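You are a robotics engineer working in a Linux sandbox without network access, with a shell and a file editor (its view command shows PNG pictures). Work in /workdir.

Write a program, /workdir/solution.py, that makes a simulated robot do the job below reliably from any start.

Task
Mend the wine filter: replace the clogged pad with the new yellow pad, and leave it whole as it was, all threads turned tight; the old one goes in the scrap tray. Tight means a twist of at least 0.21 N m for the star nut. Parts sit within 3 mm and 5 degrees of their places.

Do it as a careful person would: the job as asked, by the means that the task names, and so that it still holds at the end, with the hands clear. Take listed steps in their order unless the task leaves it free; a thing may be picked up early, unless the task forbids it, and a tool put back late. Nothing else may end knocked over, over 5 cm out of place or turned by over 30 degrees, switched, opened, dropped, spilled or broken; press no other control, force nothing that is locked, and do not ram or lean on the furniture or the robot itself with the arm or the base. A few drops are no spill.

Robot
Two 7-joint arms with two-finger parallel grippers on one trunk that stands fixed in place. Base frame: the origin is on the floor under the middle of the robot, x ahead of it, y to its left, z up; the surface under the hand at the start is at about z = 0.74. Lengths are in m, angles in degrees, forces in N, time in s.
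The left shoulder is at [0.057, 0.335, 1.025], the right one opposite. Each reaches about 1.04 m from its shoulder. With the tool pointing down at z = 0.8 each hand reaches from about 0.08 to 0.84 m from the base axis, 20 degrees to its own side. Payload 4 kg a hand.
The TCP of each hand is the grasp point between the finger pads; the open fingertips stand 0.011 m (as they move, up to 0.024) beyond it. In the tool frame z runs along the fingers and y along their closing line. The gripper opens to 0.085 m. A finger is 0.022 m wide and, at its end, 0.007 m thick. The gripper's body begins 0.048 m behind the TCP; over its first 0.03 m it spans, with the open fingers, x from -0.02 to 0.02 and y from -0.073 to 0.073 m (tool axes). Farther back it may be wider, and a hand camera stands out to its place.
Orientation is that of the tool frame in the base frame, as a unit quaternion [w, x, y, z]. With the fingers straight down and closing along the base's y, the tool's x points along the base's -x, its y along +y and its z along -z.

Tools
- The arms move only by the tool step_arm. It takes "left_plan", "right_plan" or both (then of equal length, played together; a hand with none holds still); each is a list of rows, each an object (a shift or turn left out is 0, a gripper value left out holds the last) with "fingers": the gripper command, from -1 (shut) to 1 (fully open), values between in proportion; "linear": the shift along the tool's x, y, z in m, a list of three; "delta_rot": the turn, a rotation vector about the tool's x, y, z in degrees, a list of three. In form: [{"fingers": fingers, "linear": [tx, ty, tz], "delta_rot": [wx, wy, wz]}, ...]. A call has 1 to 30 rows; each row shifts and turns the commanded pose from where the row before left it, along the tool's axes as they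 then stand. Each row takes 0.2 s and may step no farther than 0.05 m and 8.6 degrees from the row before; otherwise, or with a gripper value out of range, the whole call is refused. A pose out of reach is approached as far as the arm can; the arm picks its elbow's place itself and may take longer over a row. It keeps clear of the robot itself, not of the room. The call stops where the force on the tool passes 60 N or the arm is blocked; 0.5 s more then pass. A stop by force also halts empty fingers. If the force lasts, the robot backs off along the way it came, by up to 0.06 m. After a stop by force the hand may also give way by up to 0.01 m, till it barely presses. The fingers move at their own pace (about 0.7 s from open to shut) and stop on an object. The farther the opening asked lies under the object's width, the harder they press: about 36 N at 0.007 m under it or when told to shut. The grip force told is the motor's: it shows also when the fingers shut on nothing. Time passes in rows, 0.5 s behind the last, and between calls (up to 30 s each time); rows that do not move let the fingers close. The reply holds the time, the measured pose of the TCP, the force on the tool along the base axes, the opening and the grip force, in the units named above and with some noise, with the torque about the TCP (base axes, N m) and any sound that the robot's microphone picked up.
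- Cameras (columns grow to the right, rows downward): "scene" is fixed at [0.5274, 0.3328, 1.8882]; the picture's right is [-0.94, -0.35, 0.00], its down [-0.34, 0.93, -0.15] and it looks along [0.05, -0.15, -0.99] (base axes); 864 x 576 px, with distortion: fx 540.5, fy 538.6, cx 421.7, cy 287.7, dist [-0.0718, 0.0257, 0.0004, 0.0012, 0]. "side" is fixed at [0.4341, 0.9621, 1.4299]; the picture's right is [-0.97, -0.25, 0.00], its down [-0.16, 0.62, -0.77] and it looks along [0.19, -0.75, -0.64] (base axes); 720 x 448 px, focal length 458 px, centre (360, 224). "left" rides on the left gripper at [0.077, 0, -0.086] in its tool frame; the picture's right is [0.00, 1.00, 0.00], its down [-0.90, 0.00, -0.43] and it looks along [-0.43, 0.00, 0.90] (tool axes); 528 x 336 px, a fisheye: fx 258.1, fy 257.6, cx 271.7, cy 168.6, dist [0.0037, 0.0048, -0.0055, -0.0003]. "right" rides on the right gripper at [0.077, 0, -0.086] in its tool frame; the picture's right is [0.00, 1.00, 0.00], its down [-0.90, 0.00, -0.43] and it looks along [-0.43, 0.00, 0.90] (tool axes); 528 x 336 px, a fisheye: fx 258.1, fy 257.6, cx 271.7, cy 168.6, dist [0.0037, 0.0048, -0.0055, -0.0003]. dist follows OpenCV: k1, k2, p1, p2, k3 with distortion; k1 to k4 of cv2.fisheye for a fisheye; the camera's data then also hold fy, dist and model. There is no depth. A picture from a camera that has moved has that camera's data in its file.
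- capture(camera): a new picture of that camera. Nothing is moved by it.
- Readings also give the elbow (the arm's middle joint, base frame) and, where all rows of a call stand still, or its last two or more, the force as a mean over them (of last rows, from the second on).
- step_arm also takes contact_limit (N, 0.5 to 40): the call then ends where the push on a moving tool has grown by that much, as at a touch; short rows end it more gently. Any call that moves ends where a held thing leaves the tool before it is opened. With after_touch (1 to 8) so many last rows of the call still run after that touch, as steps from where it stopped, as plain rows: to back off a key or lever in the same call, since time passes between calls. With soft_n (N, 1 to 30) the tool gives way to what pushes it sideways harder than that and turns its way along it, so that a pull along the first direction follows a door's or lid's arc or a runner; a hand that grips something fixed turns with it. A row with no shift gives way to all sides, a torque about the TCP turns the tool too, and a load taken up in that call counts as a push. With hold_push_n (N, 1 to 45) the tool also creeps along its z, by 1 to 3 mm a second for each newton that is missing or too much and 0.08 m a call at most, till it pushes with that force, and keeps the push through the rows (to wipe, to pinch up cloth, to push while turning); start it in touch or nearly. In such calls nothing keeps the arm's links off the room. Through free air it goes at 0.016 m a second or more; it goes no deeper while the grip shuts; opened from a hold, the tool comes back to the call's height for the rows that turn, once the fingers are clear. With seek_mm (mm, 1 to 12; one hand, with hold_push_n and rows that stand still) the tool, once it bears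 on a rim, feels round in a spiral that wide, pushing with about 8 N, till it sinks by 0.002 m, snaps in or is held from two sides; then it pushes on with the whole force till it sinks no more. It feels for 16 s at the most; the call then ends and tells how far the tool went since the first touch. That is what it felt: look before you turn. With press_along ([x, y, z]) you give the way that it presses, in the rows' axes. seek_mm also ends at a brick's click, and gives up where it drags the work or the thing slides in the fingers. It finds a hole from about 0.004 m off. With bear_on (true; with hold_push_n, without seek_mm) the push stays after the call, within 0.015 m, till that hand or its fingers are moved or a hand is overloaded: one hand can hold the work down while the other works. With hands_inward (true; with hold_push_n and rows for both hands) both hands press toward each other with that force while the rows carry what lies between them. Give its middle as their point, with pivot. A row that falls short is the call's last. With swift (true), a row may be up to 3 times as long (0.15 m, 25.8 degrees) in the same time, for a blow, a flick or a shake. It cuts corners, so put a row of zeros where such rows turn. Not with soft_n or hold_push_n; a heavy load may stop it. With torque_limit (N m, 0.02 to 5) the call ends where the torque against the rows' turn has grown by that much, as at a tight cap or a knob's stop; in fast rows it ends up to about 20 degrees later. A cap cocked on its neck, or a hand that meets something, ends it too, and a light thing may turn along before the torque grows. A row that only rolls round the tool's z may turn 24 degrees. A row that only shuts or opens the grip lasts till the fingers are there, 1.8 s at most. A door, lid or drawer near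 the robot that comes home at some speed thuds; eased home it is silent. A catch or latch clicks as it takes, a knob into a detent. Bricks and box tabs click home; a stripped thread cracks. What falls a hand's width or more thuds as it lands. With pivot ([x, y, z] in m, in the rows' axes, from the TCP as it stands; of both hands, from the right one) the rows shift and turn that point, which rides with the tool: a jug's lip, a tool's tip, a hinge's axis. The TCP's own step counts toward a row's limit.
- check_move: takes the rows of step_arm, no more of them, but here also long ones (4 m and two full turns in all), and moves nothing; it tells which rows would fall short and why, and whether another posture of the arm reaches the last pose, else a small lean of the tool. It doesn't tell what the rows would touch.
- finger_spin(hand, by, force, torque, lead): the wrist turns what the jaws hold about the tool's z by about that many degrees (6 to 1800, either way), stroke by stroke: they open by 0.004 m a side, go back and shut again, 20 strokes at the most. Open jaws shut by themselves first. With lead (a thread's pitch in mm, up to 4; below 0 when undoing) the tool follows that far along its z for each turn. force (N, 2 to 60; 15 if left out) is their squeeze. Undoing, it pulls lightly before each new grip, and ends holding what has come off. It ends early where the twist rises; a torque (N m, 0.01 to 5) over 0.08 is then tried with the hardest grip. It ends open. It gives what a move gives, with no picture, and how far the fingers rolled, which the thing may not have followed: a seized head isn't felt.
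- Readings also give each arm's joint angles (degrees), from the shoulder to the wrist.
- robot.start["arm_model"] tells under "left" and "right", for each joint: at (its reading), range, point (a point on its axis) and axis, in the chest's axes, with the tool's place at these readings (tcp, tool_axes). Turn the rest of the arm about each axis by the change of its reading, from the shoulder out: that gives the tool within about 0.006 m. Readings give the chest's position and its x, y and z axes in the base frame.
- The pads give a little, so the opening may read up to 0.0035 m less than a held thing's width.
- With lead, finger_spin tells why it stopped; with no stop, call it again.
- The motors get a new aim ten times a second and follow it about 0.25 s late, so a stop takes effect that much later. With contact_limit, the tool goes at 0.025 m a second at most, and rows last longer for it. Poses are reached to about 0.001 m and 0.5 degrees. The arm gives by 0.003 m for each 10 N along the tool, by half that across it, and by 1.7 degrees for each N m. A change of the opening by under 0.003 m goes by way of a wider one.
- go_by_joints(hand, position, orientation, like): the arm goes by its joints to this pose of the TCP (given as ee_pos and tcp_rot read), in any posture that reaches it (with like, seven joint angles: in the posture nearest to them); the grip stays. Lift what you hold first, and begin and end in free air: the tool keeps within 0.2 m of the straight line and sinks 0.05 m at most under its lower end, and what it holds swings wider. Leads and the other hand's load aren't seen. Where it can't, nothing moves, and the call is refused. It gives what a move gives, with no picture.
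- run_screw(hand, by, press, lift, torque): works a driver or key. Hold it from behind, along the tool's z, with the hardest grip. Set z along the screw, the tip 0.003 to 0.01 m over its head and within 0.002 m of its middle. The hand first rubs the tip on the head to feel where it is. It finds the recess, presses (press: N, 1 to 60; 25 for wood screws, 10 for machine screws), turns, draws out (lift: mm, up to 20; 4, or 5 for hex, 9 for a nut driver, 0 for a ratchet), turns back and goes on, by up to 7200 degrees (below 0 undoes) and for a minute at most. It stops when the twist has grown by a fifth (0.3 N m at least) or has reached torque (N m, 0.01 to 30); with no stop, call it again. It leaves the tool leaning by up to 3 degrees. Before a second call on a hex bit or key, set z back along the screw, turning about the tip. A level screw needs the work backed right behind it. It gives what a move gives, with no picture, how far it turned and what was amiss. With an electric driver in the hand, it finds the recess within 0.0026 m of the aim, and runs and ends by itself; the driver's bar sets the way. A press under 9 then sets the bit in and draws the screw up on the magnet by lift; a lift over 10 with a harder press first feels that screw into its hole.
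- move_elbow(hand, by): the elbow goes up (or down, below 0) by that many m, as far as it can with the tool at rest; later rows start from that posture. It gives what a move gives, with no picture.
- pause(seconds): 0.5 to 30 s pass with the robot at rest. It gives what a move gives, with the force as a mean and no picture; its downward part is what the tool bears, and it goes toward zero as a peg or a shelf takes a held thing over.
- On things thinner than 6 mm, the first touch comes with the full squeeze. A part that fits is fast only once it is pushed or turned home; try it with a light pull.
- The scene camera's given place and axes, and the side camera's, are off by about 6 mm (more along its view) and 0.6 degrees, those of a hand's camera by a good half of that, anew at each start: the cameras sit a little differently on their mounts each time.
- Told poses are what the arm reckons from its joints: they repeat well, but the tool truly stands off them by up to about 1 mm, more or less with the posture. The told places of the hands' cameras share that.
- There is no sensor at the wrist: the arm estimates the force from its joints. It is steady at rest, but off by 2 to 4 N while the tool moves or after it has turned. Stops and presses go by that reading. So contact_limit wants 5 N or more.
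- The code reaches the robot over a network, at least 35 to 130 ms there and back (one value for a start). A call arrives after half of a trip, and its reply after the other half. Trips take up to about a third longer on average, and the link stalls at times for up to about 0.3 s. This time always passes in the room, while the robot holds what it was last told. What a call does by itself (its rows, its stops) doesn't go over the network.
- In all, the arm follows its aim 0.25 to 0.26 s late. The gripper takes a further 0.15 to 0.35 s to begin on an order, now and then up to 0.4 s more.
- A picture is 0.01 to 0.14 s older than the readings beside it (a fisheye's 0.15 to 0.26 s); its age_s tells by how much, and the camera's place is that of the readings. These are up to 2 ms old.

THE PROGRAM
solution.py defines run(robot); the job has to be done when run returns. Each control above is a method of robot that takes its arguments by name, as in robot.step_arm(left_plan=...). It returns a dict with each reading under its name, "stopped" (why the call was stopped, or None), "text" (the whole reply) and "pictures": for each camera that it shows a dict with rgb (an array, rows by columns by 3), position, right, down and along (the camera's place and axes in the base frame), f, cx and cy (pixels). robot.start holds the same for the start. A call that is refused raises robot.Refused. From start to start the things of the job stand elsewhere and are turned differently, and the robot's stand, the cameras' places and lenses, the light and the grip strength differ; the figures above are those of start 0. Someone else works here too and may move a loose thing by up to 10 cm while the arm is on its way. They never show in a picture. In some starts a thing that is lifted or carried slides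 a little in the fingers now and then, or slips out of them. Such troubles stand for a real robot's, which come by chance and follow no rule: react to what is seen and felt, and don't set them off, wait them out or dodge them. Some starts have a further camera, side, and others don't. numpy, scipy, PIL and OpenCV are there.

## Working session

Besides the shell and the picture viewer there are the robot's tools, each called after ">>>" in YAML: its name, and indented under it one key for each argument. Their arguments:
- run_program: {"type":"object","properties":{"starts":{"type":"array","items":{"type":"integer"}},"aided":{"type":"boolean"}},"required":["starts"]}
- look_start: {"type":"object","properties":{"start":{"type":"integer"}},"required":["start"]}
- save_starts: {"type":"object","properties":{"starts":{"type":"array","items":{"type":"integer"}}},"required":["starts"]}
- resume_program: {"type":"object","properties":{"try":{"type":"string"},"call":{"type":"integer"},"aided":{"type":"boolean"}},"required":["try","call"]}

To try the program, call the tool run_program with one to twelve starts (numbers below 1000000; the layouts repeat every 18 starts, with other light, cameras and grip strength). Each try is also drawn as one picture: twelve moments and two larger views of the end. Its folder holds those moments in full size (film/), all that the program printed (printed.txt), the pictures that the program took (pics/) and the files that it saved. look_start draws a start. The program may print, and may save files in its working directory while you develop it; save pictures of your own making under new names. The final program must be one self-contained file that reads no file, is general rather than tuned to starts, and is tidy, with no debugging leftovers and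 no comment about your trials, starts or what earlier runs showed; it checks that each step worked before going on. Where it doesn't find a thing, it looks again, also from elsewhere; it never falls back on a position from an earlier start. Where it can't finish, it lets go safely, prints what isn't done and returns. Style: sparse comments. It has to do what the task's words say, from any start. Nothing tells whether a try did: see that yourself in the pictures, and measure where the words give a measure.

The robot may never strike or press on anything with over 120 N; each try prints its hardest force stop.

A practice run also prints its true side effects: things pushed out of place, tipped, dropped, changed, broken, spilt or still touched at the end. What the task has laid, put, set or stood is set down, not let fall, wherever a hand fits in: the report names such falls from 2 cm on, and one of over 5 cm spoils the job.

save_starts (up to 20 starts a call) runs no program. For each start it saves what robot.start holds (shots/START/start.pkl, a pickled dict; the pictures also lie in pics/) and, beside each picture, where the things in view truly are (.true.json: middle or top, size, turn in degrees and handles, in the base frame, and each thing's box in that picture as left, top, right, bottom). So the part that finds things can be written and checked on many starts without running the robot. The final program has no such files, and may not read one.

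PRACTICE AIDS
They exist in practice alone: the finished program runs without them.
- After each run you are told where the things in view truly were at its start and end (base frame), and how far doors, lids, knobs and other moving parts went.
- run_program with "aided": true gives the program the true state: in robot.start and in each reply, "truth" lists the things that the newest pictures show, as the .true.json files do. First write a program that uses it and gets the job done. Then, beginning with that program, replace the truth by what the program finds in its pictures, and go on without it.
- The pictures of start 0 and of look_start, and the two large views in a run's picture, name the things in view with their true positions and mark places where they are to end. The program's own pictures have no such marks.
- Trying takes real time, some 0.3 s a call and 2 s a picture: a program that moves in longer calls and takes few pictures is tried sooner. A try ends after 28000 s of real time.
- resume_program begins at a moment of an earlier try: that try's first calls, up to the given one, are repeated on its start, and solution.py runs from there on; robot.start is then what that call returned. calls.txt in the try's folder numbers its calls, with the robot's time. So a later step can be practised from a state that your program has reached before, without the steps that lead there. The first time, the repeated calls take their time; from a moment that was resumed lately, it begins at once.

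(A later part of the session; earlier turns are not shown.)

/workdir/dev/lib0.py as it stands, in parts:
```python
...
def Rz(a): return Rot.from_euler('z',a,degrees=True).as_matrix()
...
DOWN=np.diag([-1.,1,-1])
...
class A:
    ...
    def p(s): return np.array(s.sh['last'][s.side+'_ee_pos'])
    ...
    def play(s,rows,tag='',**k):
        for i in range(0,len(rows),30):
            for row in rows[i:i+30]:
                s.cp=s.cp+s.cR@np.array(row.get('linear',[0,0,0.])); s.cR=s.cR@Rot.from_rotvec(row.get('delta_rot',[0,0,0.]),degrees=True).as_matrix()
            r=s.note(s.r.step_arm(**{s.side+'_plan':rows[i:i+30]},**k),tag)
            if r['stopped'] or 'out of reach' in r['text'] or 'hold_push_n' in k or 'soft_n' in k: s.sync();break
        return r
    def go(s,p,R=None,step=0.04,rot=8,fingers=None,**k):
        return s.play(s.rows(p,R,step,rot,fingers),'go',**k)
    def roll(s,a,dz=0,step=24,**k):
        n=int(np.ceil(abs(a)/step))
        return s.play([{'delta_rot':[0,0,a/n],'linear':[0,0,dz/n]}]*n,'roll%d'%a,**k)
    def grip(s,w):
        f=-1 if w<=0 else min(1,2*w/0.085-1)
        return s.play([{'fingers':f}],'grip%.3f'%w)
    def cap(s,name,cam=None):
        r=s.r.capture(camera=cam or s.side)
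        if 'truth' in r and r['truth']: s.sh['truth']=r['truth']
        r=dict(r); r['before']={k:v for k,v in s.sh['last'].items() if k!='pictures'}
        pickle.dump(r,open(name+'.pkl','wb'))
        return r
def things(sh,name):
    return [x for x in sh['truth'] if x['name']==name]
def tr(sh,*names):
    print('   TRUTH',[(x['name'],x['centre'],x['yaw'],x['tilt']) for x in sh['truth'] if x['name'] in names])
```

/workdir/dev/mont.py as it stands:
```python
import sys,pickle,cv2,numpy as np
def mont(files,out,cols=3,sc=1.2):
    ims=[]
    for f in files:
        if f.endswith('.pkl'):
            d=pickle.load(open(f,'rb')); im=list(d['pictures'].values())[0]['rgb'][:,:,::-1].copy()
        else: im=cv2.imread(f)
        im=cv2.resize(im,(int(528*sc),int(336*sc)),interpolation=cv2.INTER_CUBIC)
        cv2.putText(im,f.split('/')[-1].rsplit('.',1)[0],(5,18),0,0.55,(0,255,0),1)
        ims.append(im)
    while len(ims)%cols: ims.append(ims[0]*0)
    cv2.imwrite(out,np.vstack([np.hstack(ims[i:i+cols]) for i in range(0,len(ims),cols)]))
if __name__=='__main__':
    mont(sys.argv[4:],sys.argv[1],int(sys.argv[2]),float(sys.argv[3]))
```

```bash
cd /workdir; cat dev/lib0.py > solution.py; cat >> solution.py <<'E'
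def run(robot):
    sh={'last':robot.start,'truth':robot.start['truth']}
    Rr=A(robot,'right',sh); Rr.go([0.36,-0.52,1.08],Rz(0)@DOWN)
    L=A(robot,'left',sh)
    h=things(sh,'filter head')[0]; c=np.array(h['centre']); yaw=h['yaw']+90
    nuts=sorted([np.array(n['centre']) for n in things(sh,'star nut')],key=lambda n:-n[1])
    for j,(a,z,dx) in enumerate([(0,0.93,0),(90,0.93,0),(180,0.95,0.0),(90,1.0,0.05)]):
        Rv=Rz(yaw+a)@DOWN
        L.go(np.r_[c[:2],z]-Rv[:,0]*dx,Rv); L.cap('v%d'%j)
    for i,n in enumerate(nuts):
        R=Rz(yaw+30)@DOWN
        L.go([n[0],n[1],0.91],R,fingers=0.1); L.roll(60)
        L.go([n[0],n[1],0.839],step=0.02)
        for k in range(16):
            L.grip(0.02)
            L.roll(-300,-0.00104)
            if k>=4:
                z0=L.p[2]
                L.play([{'linear':[0,0,-0.002]}]*2+[{}],'pull')
                if L.p[2]-z0>0.002: break
                L.play([{'linear':[0,0,0.004]}],'back')
            L.grip(0.041)
            L.roll(300)
        print('strokes',k+1)
        L.cap('n%d_0'%i); tr(sh,'star nut','filter base')
        L.go(L.cp+[0,0,0.05],step=0.015); L.roll(200)
        L.cap('n%d_1'%i); tr(sh,'star nut','filter base')
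        P=[0.34+0.08*i,-0.04]
        L.go(P+[0.9],Rz(0)@DOWN)
        L.go(P+[0.785])
        L.go(P+[0.76],step=0.005,contact_limit=6)
        L.cap('n%d_2'%i); tr(sh,'star nut','filter base')
        L.grip(0.05)
        L.go(L.cp+[0,0,0.14])
        L.cap('n%d_3'%i); tr(sh,'star nut','filter base')
    L.go(np.r_[c[:2],0.93],Rz(yaw)@DOWN); L.cap('w0')
E
```

```text
(no output)
```

>>> run_program:
  starts: [16,0]
  aided: true

```text
start 16: the program ran to its end; ended at 268 s after 113 calls; force stops 0; side effects: none; picture: runs/006_start16/film.png
truly, at the start (base frame, m): filter base middle [0.596, 0.187, 0.78], turned -96.0 degrees; yellow pad middle [0.569, 0.474, 0.764], turned -87.0 degrees; red filter plate middle [0.61, 0.186, 0.786], turned -96.0 degrees; white pad middle [0.61, 0.186, 0.794], turned -96.0 degrees; filter head middle [0.61, 0.186, 0.832], turned -96.0 degrees; star nut middle [0.618, 0.256, 0.821], turned -96.0 degrees; star nut middle [0.602, 0.116, 0.821], turned -96.0 degrees; clogged pad middle [0.61, 0.186, 0.778], turned -96.0 degrees; scrap top [0.625, -0.152, 0.744], turned -68.0 degrees; scrap tray middle [0.625, -0.152, 0.751], turned -68.0 degrees
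truly, at the end (base frame, m): filter base middle [0.597, 0.187, 0.78], turned -96.0 degrees; yellow pad middle [0.569, 0.474, 0.764], turned -87.0 degrees; red filter plate middle [0.61, 0.186, 0.786], turned -96.0 degrees; white pad middle [0.61, 0.186, 0.794], turned -96.0 degrees; filter head middle [0.61, 0.186, 0.832], turned -96.0 degrees; star nut middle [0.34, -0.04, 0.753], turned -120.0 degrees; star nut middle [0.422, -0.041, 0.753], turned -120.0 degrees; clogged pad middle [0.61, 0.186, 0.778], turned -96.0 degrees; scrap top [0.625, -0.152, 0.744], turned -68.0 degrees; muslin middle [0.4, -0.533, 0.759], its own corners [[0.305, -0.573, 0.741], [0.348, -0.5, 0.741], [0.453, -0.508, 0.741], [0.394, -0.604, 0.742]], 23% lying open; wine filter leaflet middle [0.942, 0.139, 0.873], turned -84.0 degrees; pad board middle [0.644, 0.478, 0.751], turned -87.0 degrees; blue glass cloth middle [0.576, -0.557, 0.76], its own corners [[0.573, -0.56, 0.741], [0.62, -0.44, 0.758], [0.628, -0.485, 0.771], [0.477, -0.613, 0.741]], 22% lying open; scrap tray middle [0.625, -0.152, 0.751], turned -68.0 degrees
3] w 0.0414 0.0  
grip0.020 t246.8/518 [0.601  0.117  0.8469] e [-1.   1.   0.6] [-0.4  0.3  0.1] j7 153.8 F [-0.9, 1.9, -1.8] T [-0.3, 0.29, 0.05] w 0.0285 34.3  
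roll-300 t251.7/531 [0.6016 0.1171 0.8479] e [-0.4  1.1  0.6] [0.1 0.1 0.5] j7 -75.1 F [1.1, -2.1, 3.5] T [0.62, -0.19, 0.32] w 0.0285 34.2  
pull t252.9/535 [0.6016 0.1174 0.8519] e [-0.4  1.4  0.6] [0.  0.2 0.4] j7 -75.1 F [1.0, -2.3, 3.1] T [0.71, -0.11, 0.23] w 0.0285 34.0  
strokes 8
   TRUTH [('filter base', [0.597, 0.187, 0.78], -96.0, 0), ('star nut', [0.34, -0.04, 0.753], -120.0, 0), ('star nut', [0.602, 0.117, 0.833], 145.0, 0)]
go t254.4/539 [0.6013 0.1173 0.9023] e [-0.7  1.3  1. ] [0.  0.2 0.4] j7 -77.5 F [2.0, -1.7, 2.8] T [0.68, -0.02, 0.21] w 0.0285 34.1  
roll200 t257.9/546 [0.6023 0.1179 0.9018] e [0.3 1.9 0.5] [-0.3 -0.   0.5] j7 67.8 F [0.9, -1.0, 2.9] T [0.35, -0.19, 0.27] w 0.0285 34.0  
   TRUTH [('filter base', [0.597, 0.187, 0.78], -96.0, 0), ('star nut', [0.34, -0.04, 0.753], -120.0, 0), ('star nut', [0.603, 0.119, 0.883], -55.0, 0)]
go t260.2/551 [ 0.4204 -0.0395  0.9012] e [0.4 0.5 1.2] [-0.1  0.1  0.6] j7 96.5 F [1.1, 0.9, -1.9] T [0.0, 0.31, 0.03] w 0.0285 34.4  
go t261.4/553 [ 0.42   -0.0401  0.786 ] e [-0.  -0.1  1. ] [-0.1  0.1 -0. ] j7 91.0 F [1.8, 0.1, 0.0] T [0.05, 0.22, 0.1] w 0.0285 34.2  
go t263.2/556 [ 0.42   -0.0406  0.772 ] e [-0.  -0.6 12. ] [-0.1  0.2  0.1] j7 90.4 F [0.9, 0.8, -0.1] T [-0.08, 0.07, 0.11] w 0.0285 34.4 stopped in row 6 (left hand): the force on the tool changed by as much as was asked; the commanded pose now lies on the row's line, as far along as the tool got ["stopped in row 6 (left hand): the force on the tool changed by as much as was asked; the commanded pose now lies on the row's line, as far along as the tool got"]
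   TRUTH [('filter base', [0.597, 0.187, 0.78], -96.0, 0), ('star nut', [0.34, -0.04, 0.753], -120.0, 0), ('star nut', [0.421, -0.041, 0.753], -120.0, 0)]
grip0.050 t264.4/559 [ 0.4201 -0.0406  0.772 ] e [0.1 0.  0. ] [0. 0. 0.] j7 90.4 F [0.4, 0.7, -1.0] T [-0.09, 0.02, 0.15] w 0.0503 0.0  
go t266.0/560 [ 0.4201 -0.0396  0.9122] e [0.1 1.  0.2] [-0.1 -0.  -0.1] j7 97.6 F [0.7, -0.2, -1.2] T [0.13, 0.15, -0.06] w 0.0503 0.1  
   TRUTH [('filter base', [0.597, 0.187, 0.78], -96.0, 0), ('star nut', [0.34, -0.04, 0.753], -120.0, 0), ('star nut', [0.422, -0.041, 0.753], -120.0, 0)]
go t268.2/564 [0.6094 0.1874 0.9298] e [-0.6  1.4 -0.2] [-0.3  0.   0.3] j7 138.5 F [-0.5, 0.2, 0.2] T [0.03, -0.03, -0.04] w 0.0503 0.0

start 0: the program ran to its end; ended at 283 s after 113 calls; force stops 0; side effects: none; picture: runs/006_start0/film.png
truly, at the start (base frame, m): filter base middle [0.699, 0.195, 0.78], turned -96.0 degrees; yellow pad middle [0.582, 0.49, 0.764], turned -87.0 degrees; red filter plate middle [0.713, 0.193, 0.786], turned -96.0 degrees; white pad middle [0.713, 0.193, 0.794], turned -96.0 degrees; filter head middle [0.713, 0.193, 0.832], turned -96.0 degrees; star nut middle [0.719, 0.263, 0.821], turned -96.0 degrees; star nut middle [0.706, 0.124, 0.821], turned -96.0 degrees; clogged pad middle [0.713, 0.193, 0.778], turned -96.0 degrees; scrap top [0.624, -0.158, 0.744], turned -98.0 degrees; scrap tray middle [0.624, -0.158, 0.751], turned -98.0 degrees
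truly, at the end (base frame, m): filter base middle [0.699, 0.195, 0.78], turned -96.0 degrees; yellow pad middle [0.582, 0.49, 0.764], turned -87.0 degrees; red filter plate middle [0.713, 0.193, 0.786], turned -96.0 degrees; white pad middle [0.713, 0.193, 0.794], turned -96.0 degrees; filter head middle [0.713, 0.193, 0.832], turned -96.0 degrees; star nut middle [0.341, -0.04, 0.753], turned -120.0 degrees; star nut middle [0.421, -0.041, 0.753], turned -119.0 degrees; clogged pad middle [0.713, 0.193, 0.778], turned -96.0 degrees; scrap top [0.624, -0.158, 0.744], turned -98.0 degrees; wine filter leaflet middle [0.933, 0.233, 0.873], turned -92.0 degrees; muslin middle [0.4, -0.533, 0.759], its own corners [[0.305, -0.573, 0.741], [0.348, -0.5, 0.741], [0.453, -0.509, 0.741], [0.394, -0.604, 0.742]], 23% lying open; pad board middle [0.656, 0.494, 0.751], turned -87.0 degrees; blue glass cloth middle [0.575, -0.557, 0.76], its own corners [[0.573, -0.56, 0.741], [0.619, -0.44, 0.758], [0.627, -0.485, 0.771], [0.477, -0.613, 0.741]], 22% lying open; scrap tray middle [0.624, -0.158, 0.751], turned -98.0 degrees
/544 [0.7061 0.1235 0.8483] e [ 0.1 -0.5  2. ] [-0.1  0.1  0.1] j7 173.7 F [-1.8, -0.7, -0.2] T [-0.2, 0.2, 0.17] w 0.0283 35.1  
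roll-300 t265.5/565 [0.7057 0.123  0.8501] e [-0.3 -1.   2.8] [ 0.3 -0.2  0.6] j7 -89.4 F [-2.6, -2.6, -2.3] T [0.18, -0.34, -0.26] w 0.0283 35.0  
pull t266.6/569 [0.7065 0.1249 0.8536] e [0.5 0.8 2.3] [ 0.4 -0.3  0.4] j7 -89.2 F [0.7, -2.4, -0.5] T [0.18, -0.45, -0.3] w 0.0283 34.7  
strokes 8
   TRUTH [('filter base', [0.699, 0.195, 0.78], -96.0, 0), ('star nut', [0.341, -0.04, 0.753], -120.0, 0), ('star nut', [0.707, 0.126, 0.834], 148.0, 1)]
go t268.0/573 [0.706 0.124 0.904] e [ 0.  -0.1  2.7] [ 0.3 -0.2  0.4] j7 -91.5 F [1.0, -2.5, -2.6] T [0.17, -0.26, -0.24] w 0.0283 34.9  
roll200 t271.8/581 [0.7062 0.1238 0.9035] e [ 0.2 -0.3  2.2] [ 0.3 -0.2  0.3] j7 83.5 F [1.0, -2.9, -2.5] T [0.27, -0.15, -0.31] w 0.0283 35.4  
   TRUTH [('filter base', [0.699, 0.195, 0.78], -96.0, 0), ('star nut', [0.341, -0.04, 0.753], -120.0, 0), ('star nut', [0.706, 0.123, 0.883], -53.0, 0)]
go t274.2/587 [ 0.4207 -0.0416  0.901 ] e [ 0.7 -1.6  1. ] [ 0.3 -0.2  0.2] j7 101.6 F [0.9, 1.6, -1.0] T [-0.26, 0.11, 0.02] w 0.0283 35.3  
go t275.5/589 [ 0.4207 -0.0405  0.7858] e [ 0.7 -0.5  0.8] [0.3 0.  0.3] j7 95.5 F [-0.5, -0.3, -0.4] T [-0.04, -0.05, 0.07] w 0.0283 34.5  
go t277.2/592 [ 0.4221 -0.0414  0.7733] e [ 2.1 -1.4 13.3] [0.3 0.  0.3] j7 95.1 F [-0.4, 1.0, 0.4] T [-0.16, -0.11, -0.01] w 0.0283 35.6 stopped in row 5 (left hand): the force on the tool changed by as much as was asked; the commanded pose now lies on the row's line, as far along as the tool got ["stopped in row 5 (left hand): the force on the tool changed by as much as was asked; the commanded pose now lies on the row's line, as far along as the tool got"]
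   TRUTH [('filter base', [0.699, 0.195, 0.78], -96.0, 0), ('star nut', [0.341, -0.04, 0.753], -120.0, 0), ('star nut', [0.422, -0.042, 0.753], -119.0, 0)]
grip0.050 t278.6/595 [ 0.4215 -0.0409  0.7731] e [-0.6  0.5 -0.2] [0. 0. 0.] j7 95.0 F [-0.5, 0.0, -1.4] T [-0.05, -0.14, 0.01] w 0.0503 0.0  
go t280.1/597 [ 0.4212 -0.0409  0.9136] e [-0.9  0.5  0.3] [-0.1 -0.  -0. ] j7 102.6 F [0.9, 0.4, -1.3] T [0.01, 0.08, -0.09] w 0.0503 0.1  
   TRUTH [('filter base', [0.699, 0.195, 0.78], -96.0, 0), ('star nut', [0.341, -0.04, 0.753], -120.0, 0), ('star nut', [0.421, -0.041, 0.753], -119.0, 0)]
go t282.8/602 [0.7131 0.1943 0.9297] e [ 0.1  1.3 -0.3] [ 0.1 -0.  -0.1] j7 159.0 F [-1.1, 0.7, -1.0] T [0.0, -0.11, -0.01] w 0.0503 0.0
```

```bash
cd /workdir; grep pull runs/006_start16/printed.txt | cut -c1-150; tail -2 runs/006_start16/calls.txt; cat dev/lib0.py > solution.py; cat >> solution.py <<'E'
def run(robot):
    sh={'last':robot.start,'truth':robot.start['truth']}
    L=A(robot,'left',sh)
    c=np.array([0.610,0.1865]); yaw=-6.3
    u=Rz(yaw)[:2,1]
    ALL=('filter head','white pad','red filter plate','clogged pad','filter base')
    def lower(z):
        L.go(np.r_[L.cp[:2],z+0.008]); L.go(np.r_[L.cp[:2],z-0.006],step=0.003,contact_limit=6)
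    L.go(np.r_[c,0.9],Rz(yaw)@DOWN,fingers=0.3)
    L.go(np.r_[c,0.842],step=0.02); L.cap('h0')
    L.grip(0); L.play([{}]*3,'still')
    L.go(np.r_[c,0.90],step=0.01); L.play([{}]*3,'still'); L.cap('h1'); tr(sh,*ALL)
    L.go([0.36,0.2,0.9],Rz(0)@DOWN); lower(0.842-0.056); L.cap('h2'); tr(sh,*ALL)
    L.grip(0.06); L.go(L.cp+[0,0,0.14]); L.cap('h3')
    L.go(np.r_[c,0.9],Rz(yaw)@DOWN); L.cap('f0')
    for name,zg,d,w,dest,zd in [('w',0.794,0.099,0.045,[0.719,0.482,3],0.764),('r',0.786,0.084,0.06,[0.36,0.45,0],0.746),('c',0.778,0.099,0.045,[0.625,-0.152,22],0.746)]:
        R=Rz(yaw+90)@DOWN
        g=c+u*d
        z=zg+0.019
        L.go(np.r_[g,0.9],R,fingers=2*w/0.085-1); L.cap(name+'0')
        L.go(np.r_[g,z],step=0.02); L.cap(name+'1')
        L.grip(0); L.play([{}]*3,'still'); L.cap(name+'2')
        L.go(np.r_[g,z+0.06],step=0.005); L.play([{}]*3,'still'); L.cap(name+'3'); L.cap(name+'3s','side'); tr(sh,*ALL)
        g2=np.array(dest[:2])+Rz(dest[2])[:2,1]*d
        L.go(np.r_[g2,z+0.06],Rz(dest[2]+90)@DOWN,step=0.025); L.cap(name+'4'); tr(sh,*ALL)
        lower(zd+0.019); L.cap(name+'5'); tr(sh,*ALL)
        L.grip(w); L.go(np.r_[L.cp[:2],0.9]); L.cap(name+'6'); tr(sh,*ALL)
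    L.go(np.r_[c,0.9],Rz(yaw)@DOWN); L.cap('f1')
    L.go(np.r_[c+u*0.099,0.87],Rz(yaw+90)@DOWN); L.cap('f2')
E
```

```text
pull t80.9/174 [0.6171 0.2547 0.8461] e [-0.9 -1.3 -2.1] [-0.2  0.   0.2] j7 -54.7 F [-2.8, -2.5, -3.8] T [0.28, -0.45, 0.17] w 0.0285 27.7  
pull t95.4/206 [0.6172 0.2545 0.8471] e [-0.8 -1.5 -2.1] [-0.2  0.2  0.2] j7 -56.9 F [-2.8, -3.1, -3.9] T [0.59, -0.23, 0.17] w 0.0285 34.1  
pull t110.1/240 [0.6171 0.2551 0.8489] e [-0.9 -0.9 -1.4] [-0.1 -0.1  0.4] j7 -56.9 F [-1.0, -3.2, -4.2] T [0.23, -0.11, 0.25] w 0.0285 28.3  
pull t125.1/270 [0.6176 0.2565 0.8545] e [-0.4  0.5  3.2] [ 0.1  0.1 -0.2] j7 -56.8 F [-0.4, -2.7, 4.0] T [0.79, -0.34, 0.11] w 0.0289 27.8  
pull t207.9/442 [0.6017 0.1164 0.8439] e [-0.3  0.4 -4.3] [-0.3  0.   0.4] j7 -72.5 F [1.3, -3.5, -6.7] T [0.8, -0.43, 0.18] w 0.0285 34.4  
pull t222.5/475 [0.6019 0.116  0.8448] e [-0.1  0.  -4.4] [-0.2 -0.1  0.3] j7 -70.5 F [3.6, -5.1, -4.4] T [0.66, -0.27, 0.26] w 0.0285 34.0  
pull t237.4/507 [0.6018 0.1168 0.8464] e [-0.2  0.8 -3.9] [-0.2 -0.1  0.4] j7 -74.7 F [1.7, -2.7, -7.1] T [0.35, -0.17, 0.24] w 0.0285 34.7  
pull t252.9/535 [0.6016 0.1174 0.8519] e [-0.4  1.4  0.6] [0.  0.2 0.4] j7 -75.1 F [1.0, -2.3, 3.1] T [0.71, -0.11, 0.23] w 0.0285 34.0  
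112 268.2 s step_arm
113 268.3 s capture
```

>>> resume_program:
  try: "006_start16"
  call: 113
  aided: true

```text
start 16: the program ran to its end; ended at 356 s after 78 calls; force stops 0; side effects: none; picture: runs/007_start16/film.png
truly, at the start (base frame, m): filter base middle [0.596, 0.187, 0.78], turned -96.0 degrees; yellow pad middle [0.569, 0.474, 0.764], turned -87.0 degrees; red filter plate middle [0.61, 0.186, 0.786], turned -96.0 degrees; white pad middle [0.61, 0.186, 0.794], turned -96.0 degrees; filter head middle [0.61, 0.186, 0.832], turned -96.0 degrees; star nut middle [0.618, 0.256, 0.821], turned -96.0 degrees; star nut middle [0.602, 0.116, 0.821], turned -96.0 degrees; clogged pad middle [0.61, 0.186, 0.778], turned -96.0 degrees; scrap top [0.625, -0.152, 0.744], turned -68.0 degrees; scrap tray middle [0.625, -0.152, 0.751], turned -68.0 degrees
truly, at the end (base frame, m): filter base middle [0.597, 0.187, 0.78], turned -96.0 degrees; yellow pad middle [0.569, 0.474, 0.764], turned -87.0 degrees; red filter plate middle [0.36, 0.448, 0.746], turned -90.0 degrees; white pad middle [0.72, 0.481, 0.764], turned -87.0 degrees; filter head middle [0.36, 0.201, 0.776], turned -90.0 degrees; star nut middle [0.34, -0.04, 0.753], turned -120.0 degrees; star nut middle [0.422, -0.041, 0.753], turned -120.0 degrees; clogged pad middle [0.627, -0.153, 0.746], turned -68.0 degrees; scrap top [0.625, -0.153, 0.744], turned -68.0 degrees; pad board middle [0.644, 0.478, 0.751], turned -87.0 degrees; muslin middle [0.4, -0.533, 0.759], its own corners [[0.305, -0.573, 0.741], [0.348, -0.5, 0.741], [0.453, -0.508, 0.741], [0.394, -0.604, 0.742]], 23% lying open; wine filter leaflet middle [0.942, 0.139, 0.873], turned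 -84.0 degrees; blue glass cloth middle [0.576, -0.557, 0.76], its own corners [[0.573, -0.56, 0.741], [0.62, -0.44, 0.758], [0.628, -0.485, 0.771], [0.477, -0.613, 0.741]], 22% lying open
281 35.0  
still t340.1/741 [0.6217 0.2852 0.8565] e [ 0.8  0.3 -0.5] [0.1 0.1 0.1] j7 63.5 F [-0.8, -0.1, -1.9] T [0.12, -0.22, -0.15] w 0.0281 35.0  
   TRUTH [('filter base', [0.597, 0.187, 0.78], -96.0, 0), ('red filter plate', [0.36, 0.448, 0.746], -90.0, 0), ('white pad', [0.72, 0.481, 0.764], -87.0, 0), ('filter head', [0.36, 0.201, 0.776], -90.0, 0), ('clogged pad', [0.61, 0.186, 0.838], -97.0, 0)]
go t343.8/750 [ 0.5894 -0.0595  0.8565] e [ 1.5  0.7 -0.5] [-0.2  0.1 -0.2] j7 16.1 F [-1.8, 0.4, -0.7] T [-0.16, -0.34, 0.11] w 0.0281 34.8  
   TRUTH [('filter base', [0.597, 0.187, 0.78], -96.0, 0), ('red filter plate', [0.36, 0.448, 0.746], -90.0, 0), ('white pad', [0.72, 0.481, 0.764], -87.0, 0), ('filter head', [0.36, 0.201, 0.776], -90.0, 0), ('clogged pad', [0.627, -0.153, 0.84], -69.0, 0)]
go t345.1/755 [ 0.5894 -0.0594  0.7723] e [ 1.5  0.8 -0.7] [-0.   0.2 -0.1] j7 14.4 F [-0.7, -0.3, -1.0] T [0.15, -0.12, -0.17] w 0.0281 34.8  
go t346.6/758 [ 0.5891 -0.0596  0.7673] e [1.2 0.6 8.3] [-0.1  0.2 -0.1] j7 14.3 F [-0.5, 1.1, -0.7] T [-0.23, -0.08, 0.15] w 0.0281 34.5 stopped in row 5 (left hand): the force on the tool changed by as much as was asked; the commanded pose now lies on the row's line, as far along as the tool got ["stopped in row 5 (left hand): the force on the tool changed by as much as was asked; the commanded pose now lies on the row's line, as far along as the tool got"]
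   TRUTH [('filter base', [0.597, 0.187, 0.78], -96.0, 0), ('red filter plate', [0.36, 0.448, 0.746], -90.0, 0), ('white pad', [0.72, 0.481, 0.764], -87.0, 0), ('filter head', [0.36, 0.201, 0.776], -90.0, 0), ('clogged pad', [0.627, -0.153, 0.75], -68.0, 0)]
grip0.045 t347.9/761 [ 0.5891 -0.0596  0.7672] e [ 0.   0.  -0.1] [0. 0. 0.] j7 14.4 F [-0.1, 1.1, -0.1] T [-0.22, -0.04, 0.15] w 0.0448 0.1  
go t349.3/763 [ 0.5883 -0.0603  0.9   ] e [-0.8 -0.7 -0. ] [-0.1 -0.1 -0.2] j7 18.2 F [-0.6, 0.9, -0.6] T [-0.27, -0.12, 0.19] w 0.0448 0.0  
   TRUTH [('filter base', [0.597, 0.187, 0.78], -96.0, 0), ('red filter plate', [0.36, 0.448, 0.746], -90.0, 0), ('white pad', [0.72, 0.481, 0.764], -87.0, 0), ('filter head', [0.36, 0.201, 0.776], -90.0, 0), ('clogged pad', [0.627, -0.153, 0.746], -68.0, 0)]
go t353.1/770 [0.6096 0.1865 0.9002] e [-0.4 -0.   0.2] [-0.  -0.3 -0.2] j7 139.1 F [-0.5, 3.6, -4.8] T [-0.76, 0.38, -0.09] w 0.0448 0.0  
go t356.1/774 [0.6206 0.2845 0.8713] e [-0.3 -0.4  1.3] [ 0.3 -0.   0.5] j7 64.9 F [0.4, -0.6, 0.1] T [-0.06, 0.06, 0.1] w 0.0448 0.0
```

```bash
cd /workdir; R=runs/007_start16; sed -E 's/stopped in row.*/STOP/' $R/printed.txt | head -52 | sed -E "s/\('filter base[^)]*\), //" | cut -c1-220; python3 dev/mont.py pics/m.png 4 0.92 $R/{h0,h1,h3,f0,w0,w2,w3,w6,r0,r2,r3,r6,c0,c3,c6,f1}.pkl
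```

```text
go t269.6/575 [0.6103 0.1858 0.9   ] e [ 0.3 -0.7  0. ] [ 0.3 -0.1  0.1] j7 137.3 F [0.6, 0.7, 0.0] T [-0.05, 0.02, 0.07] w 0.0555 0.1  
go t270.8/576 [0.6104 0.1863 0.8418] e [ 0.4 -0.2 -0.2] [ 0.3 -0.1  0.2] j7 134.5 F [0.4, 0.1, -1.1] T [0.1, 0.09, 0.05] w 0.0555 0.2  
grip0.000 t272.3/581 [0.6103 0.1858 0.8423] e [ 0.3 -0.7  0.3] [ 0.2 -0.1 -0.4] j7 134.9 F [0.1, -0.7, 0.2] T [-0.12, 0.09, -0.12] w 0.03 34.5  
still t273.4/584 [0.6103 0.186  0.8423] e [ 0.3 -0.5  0.3] [ 0.2 -0.1 -0.2] j7 134.9 F [-0.1, -1.3, 0.5] T [-0.07, 0.1, -0.13] w 0.03 35.5  
go t275.2/588 [0.6102 0.1855 0.9006] e [ 0.2 -1.   0.6] [ 0.4 -0.3 -0.2] j7 137.6 F [1.0, 0.1, -5.2] T [0.1, 0.24, 0.03] w 0.03 35.0  
still t276.4/589 [0.6101 0.1856 0.9   ] e [ 0.1 -0.9 -0. ] [ 0.5 -0.1 -0.2] j7 137.6 F [0.8, 0.3, -4.8] T [0.08, 0.12, 0.02] w 0.03 34.9  
   TRUTH [('red filter plate', [0.61, 0.186, 0.786], -96.0, 0), ('white pad', [0.61, 0.186, 0.794], -96.0, 0), ('filter head', [0.61, 0.186, 0.89], -96.0, 0), ('clogged pad', [0.61, 0.186, 0.778], -96.0, 0)]
go t278.5/593 [0.3601 0.2007 0.9007] e [0.1 0.7 0.7] [ 0.3 -0.2 -0.1] j7 106.3 F [0.8, 1.2, -4.2] T [-0.2, 0.14, 0.02] w 0.03 35.3  
go t279.6/595 [0.3603 0.2003 0.7942] e [0.3 0.3 0.2] [ 0.3 -0.2 -0.2] j7 92.1 F [0.2, -0.5, -4.9] T [-0.01, 0.03, 0.02] w 0.03 34.9  
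go t281.2/598 [0.3608 0.2013 0.7865] e [0.8 1.3 6.5] [ 0.3 -0.2 -0.2] j7 91.0 F [0.2, 1.0, -1.7] T [0.02, 0.09, 0.04] w 0.03 35.0 STOP
   TRUTH [('red filter plate', [0.61, 0.186, 0.786], -96.0, 0), ('white pad', [0.61, 0.186, 0.794], -96.0, 0), ('filter head', [0.36, 0.201, 0.777], -90.0, 0), ('clogged pad', [0.61, 0.186, 0.778], -96.0, 0)]
grip0.060 t282.6/602 [0.3609 0.2011 0.7864] e [ 0.1 -0.2 -0.1] [0. 0. 0.] j7 91.0 F [-0.1, 0.6, 1.7] T [0.02, 0.02, 0.0] w 0.0603 0.1  
go t284.0/603 [0.3604 0.2006 0.9262] e [-0.4 -0.7 -0.3] [-0.  -0.1 -0. ] j7 109.1 F [-0.4, 0.5, 0.6] T [-0.01, -0.09, 0.03] w 0.0603 0.0  
go t286.2/607 [0.6097 0.1867 0.8985] e [-0.3  0.2 -1.5] [-0.2  0.5  0.1] j7 137.7 F [-0.5, 1.2, 0.5] T [0.07, 0.01, 0.02] w 0.0603 0.0  
go t289.3/612 [0.621  0.2852 0.8989] e [ 0.1  0.3 -1.1] [0.  0.2 0.3] j7 64.1 F [-0.1, -2.7, 4.0] T [0.83, -0.28, 0.01] w 0.0451 0.1  
go t290.9/616 [0.6205 0.284  0.8117] e [-0.4 -0.9 -1.3] [0.  0.2 0.1] j7 60.9 F [0.2, -2.2, 6.0] T [0.69, -0.29, 0.16] w 0.0451 0.0  
grip0.000 t292.8/622 [0.6202 0.2847 0.8156] e [-0.7 -0.2  2.6] [ 0.1 -0.1 -0. ] j7 61.1 F [-0.1, -2.7, 5.8] T [0.75, -0.1, 0.03] w 0.0281 35.0 STOP
still t293.9/625 [0.6203 0.2847 0.8156] e [0.1 0.  0. ] [0. 0. 0.] j7 61.1 F [-0.1, -2.6, 5.5] T [0.73, -0.14, 0.0] w 0.0281 34.6  
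go t297.0/634 [0.622  0.2847 0.8729] e [ 1.1 -0.2 -0.1] [-0.  -0.   0.2] j7 63.9 F [-0.8, -2.2, 4.1] T [0.58, -0.34, 0.18] w 0.0281 34.8  
still t298.2/637 [0.622  0.2847 0.8729] e [ 1.1 -0.2 -0.1] [0. 0. 0.] j7 63.9 F [-1.0, -1.6, 4.5] T [0.58, -0.39, 0.19] w 0.0281 34.7  
   TRUTH [('red filter plate', [0.609, 0.186, 0.786], -97.0, 0), ('white pad', [0.612, 0.185, 0.851], -96.0, 0), ('filter head', [0.36, 0.201, 0.776], -90.0, 0), ('clogged pad', [0.61, 0.186, 0.778], -97.0, 0)]
go t301.7/647 [0.7145 0.5807 0.873 ] e [ 0.7 -0.2 -0. ] [ 0.2  0.  -0. ] j7 98.5 F [-0.3, -2.0, 6.2] T [0.63, -0.46, 0.08] w 0.0281 34.5  
   TRUTH [('red filter plate', [0.609, 0.186, 0.786], -97.0, 0), ('white pad', [0.72, 0.481, 0.851], -87.0, 0), ('filter head', [0.36, 0.201, 0.776], -90.0, 0), ('clogged pad', [0.61, 0.186, 0.778], -97.0, 0)]
go t303.2/651 [0.7141 0.5808 0.7901] e [ 0.3 -0.1 -0.9] [-0.3  0.2 -0. ] j7 95.3 F [-1.3, -1.9, 6.0] T [0.56, -0.36, 0.0] w 0.0281 35.3  
go t304.9/655 [0.714  0.5809 0.7845] e [0.2 0.  7.5] [-0.5 -0.  -0.1] j7 95.2 F [0.1, -0.1, 0.7] T [-0.15, 0.01, 0.04] w 0.0281 34.4 STOP
   TRUTH [('red filter plate', [0.609, 0.186, 0.786], -97.0, 0), ('white pad', [0.72, 0.481, 0.765], -87.0, 1), ('filter head', [0.36, 0.201, 0.776], -90.0, 0), ('clogged pad', [0.61, 0.186, 0.778], -97.0, 0)]
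grip0.045 t306.2/658 [0.714  0.5808 0.7842] e [ 0.  -0.1 -0.3] [0.5 0.  0. ] j7 94.8 F [0.8, 0.1, -0.5] T [-0.07, -0.07, 0.11] w 0.0448 0.0  
go t307.4/660 [0.7142 0.5797 0.9003] e [ 0.2 -1.2  0.3] [ 0.4 -0.1  0. ] j7 100.4 F [1.5, -0.1, -0.9] T [-0.02, 0.23, 0.08] w 0.0448 0.0  
   TRUTH [('red filter plate', [0.609, 0.186, 0.786], -97.0, 0), ('white pad', [0.72, 0.481, 0.764], -87.0, 0), ('filter head', [0.36, 0.201, 0.776], -90.0, 0), ('clogged pad', [0.61, 0.186, 0.778], -97.0, 0)]
go t309.9/665 [0.6202 0.2686 0.8974] e [ 1.  -1.4 -2.6] [ 0.6 -0.   0.1] j7 63.2 F [1.6, 0.4, -1.0] T [-0.03, 0.16, 0.23] w 0.0599 0.1  
go t311.6/668 [0.6205 0.2693 0.8028] e [ 1.3 -0.7 -2.2] [ 0.3 -0.   0.2] j7 59.3 F [0.9, 0.4, -1.2] T [-0.27, 0.06, -0.03] w 0.0599 0.1  
grip0.000 t313.5/674 [0.62   0.2691 0.8023] e [ 0.8 -0.9 -2.7] [0.4 0.1 0.1] j7 59.3 F [0.8, -0.2, -1.9] T [0.03, 0.09, -0.01] w 0.0422 33.7  
still t314.7/678 [0.62   0.2691 0.8023] e [ 0.8 -0.9 -2.7] [0.4 0.1 0.1] j7 59.3 F [0.6, -0.1, -1.9] T [0.01, 0.05, -0.02] w 0.0422 34.2  
go t317.8/687 [0.6206 0.269  0.8634] e [ 1.4 -1.  -1.6] [ 0.5 -0.   0.1] j7 62.0 F [0.9, 0.1, -2.9] T [0.21, -0.03, -0.07] w 0.0422 33.8  
still t318.9/690 [0.6203 0.2689 0.8625] e [ 1.1 -1.1 -2.5] [0.6 0.  0.1] j7 62.0 F [0.4, -0.3, -2.5] T [0.18, -0.1, -0.01] w 0.0422 33.9  
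   TRUTH [('red filter plate', [0.611, 0.186, 0.846], -97.0, 0), ('white pad', [0.72, 0.481, 0.764], -87.0, 0), ('filter head', [0.36, 0.201, 0.776], -90.0, 0), ('clogged pad', [0.61, 0.186, 0.778], -97.0, 0)]
go t322.7/700 [0.3595 0.5316 0.8653] e [-0.5 -2.4  0.3] [0.4 0.2 0.3] j7 83.2 F [0.5, 0.8, -1.9] T [-0.07, 0.05, 0.12] w 0.0422 34.2  
   TRUTH [('red filter plate', [0.36, 0.448, 0.849], -90.0, 0), ('white pad', [0.72, 0.481, 0.764], -87.0, 0), ('filter head', [0.36, 0.201, 0.776], -90.0, 0), ('clogged pad', [0.61, 0.186, 0.778], -97.0, 0)]
go t323.9/705 [0.36   0.5316 0.773 ] e [-0.  -2.4 -0. ] [0.5 0.2 0.2] j7 70.3 F [2.0, -0.9, -0.2] T [0.23, 0.24, 0.09] w 0.0422 33.5  
go t325.8/709 [0.3596 0.5321 0.7628] e [-0.4 -1.9  3.8] [0.4 0.1 0.2] j7 69.0 F [-1.5, 0.3, -1.7] T [-0.05, -0.3, 0.02] w 0.0422 34.4 STOP
   TRUTH [('red filter plate', [0.36, 0.448, 0.746], -90.0, 0), ('white pad', [0.72, 0.481, 0.764], -87.0, 0), ('filter head', [0.36, 0.201, 0.776], -90.0, 0), ('clogged pad', [0.61, 0.186, 0.778], -97.0, 0)]
grip0.060 t327.1/713 [0.3596 0.5321 0.7628] e [0. 0. 0.] [0. 0. 0.] j7 69.0 F [-0.9, 0.3, -1.9] T [-0.12, -0.19, 0.11] w 0.0603 0.0  
go t328.4/715 [0.3602 0.5321 0.9002] e [0.6 0.  0.2] [-0.1 -0.1 -0. ] j7 87.6 F [-0.5, 1.1, -1.6] T [-0.17, -0.19, -0.02] w 0.0603 0.1  
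   TRUTH [('red filter plate', [0.36, 0.448, 0.746], -90.0, 0), ('white pad', [0.72, 0.481, 0.764], -87.0, 0), ('filter head', [0.36, 0.201, 0.776], -90.0, 0), ('clogged pad', [0.61, 0.186, 0.778], -97.0, 0)]
go t330.9/720 [0.6217 0.285  0.8991] e [ 0.8  0.1 -0.9] [0.  0.2 0.1] j7 65.1 F [0.2, 0.6, -0.9] T [-0.17, 0.07, -0.07] w 0.0455 0.1  
go t332.8/725 [0.6221 0.2852 0.7961] e [ 1.2  0.3 -0.9] [0.  0.2 0.1] j7 60.8 F [-0.2, -0.1, -0.9] T [-0.01, 0.17, 0.01] w 0.0455 0.0  
grip0.000 t334.7/729 [0.6219 0.2854 0.796 ] e [ 1.   0.5 -1. ] [0.  0.2 0.1] j7 60.8 F [-0.5, -0.1, -1.1] T [-0.07, 0.15, -0.12] w 0.0281 35.0  
still t335.9/732 [0.6218 0.2854 0.796 ] e [ 0.9  0.5 -1. ] [0.  0.2 0.1] j7 60.8 F [-0.6, -0.2, -1.2] T [-0.03, 0.15, -0.12] w 0.0281 35.1  
go t339.0/739 [0.6216 0.2851 0.8567] e [ 0.7  0.2 -0.3] [0.  0.2 0.1] j7 63.5 F [-0.8, 0.3, -2.1] T [0.12, -0.15, -0.09] w 0.0281 35.0  
still t340.1/741 [0.6217 0.2852 0.8565] e [ 0.8  0.3 -0.5] [0.1 0.1 0.1] j7 63.5 F [-0.8, -0.1, -1.9] T [0.12, -0.22, -0.15] w 0.0281 35.0  
   TRUTH [('red filter plate', [0.36, 0.448, 0.746], -90.0, 0), ('white pad', [0.72, 0.481, 0.764], -87.0, 0), ('filter head', [0.36, 0.201, 0.776], -90.0, 0), ('clogged pad', [0.61, 0.186, 0.838], -97.0, 0)]
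go t343.8/750 [ 0.5894 -0.0595  0.8565] e [ 1.5  0.7 -0.5] [-0.2  0.1 -0.2] j7 16.1 F [-1.8, 0.4, -0.7] T [-0.16, -0.34, 0.11] w 0.0281 34.8  
```

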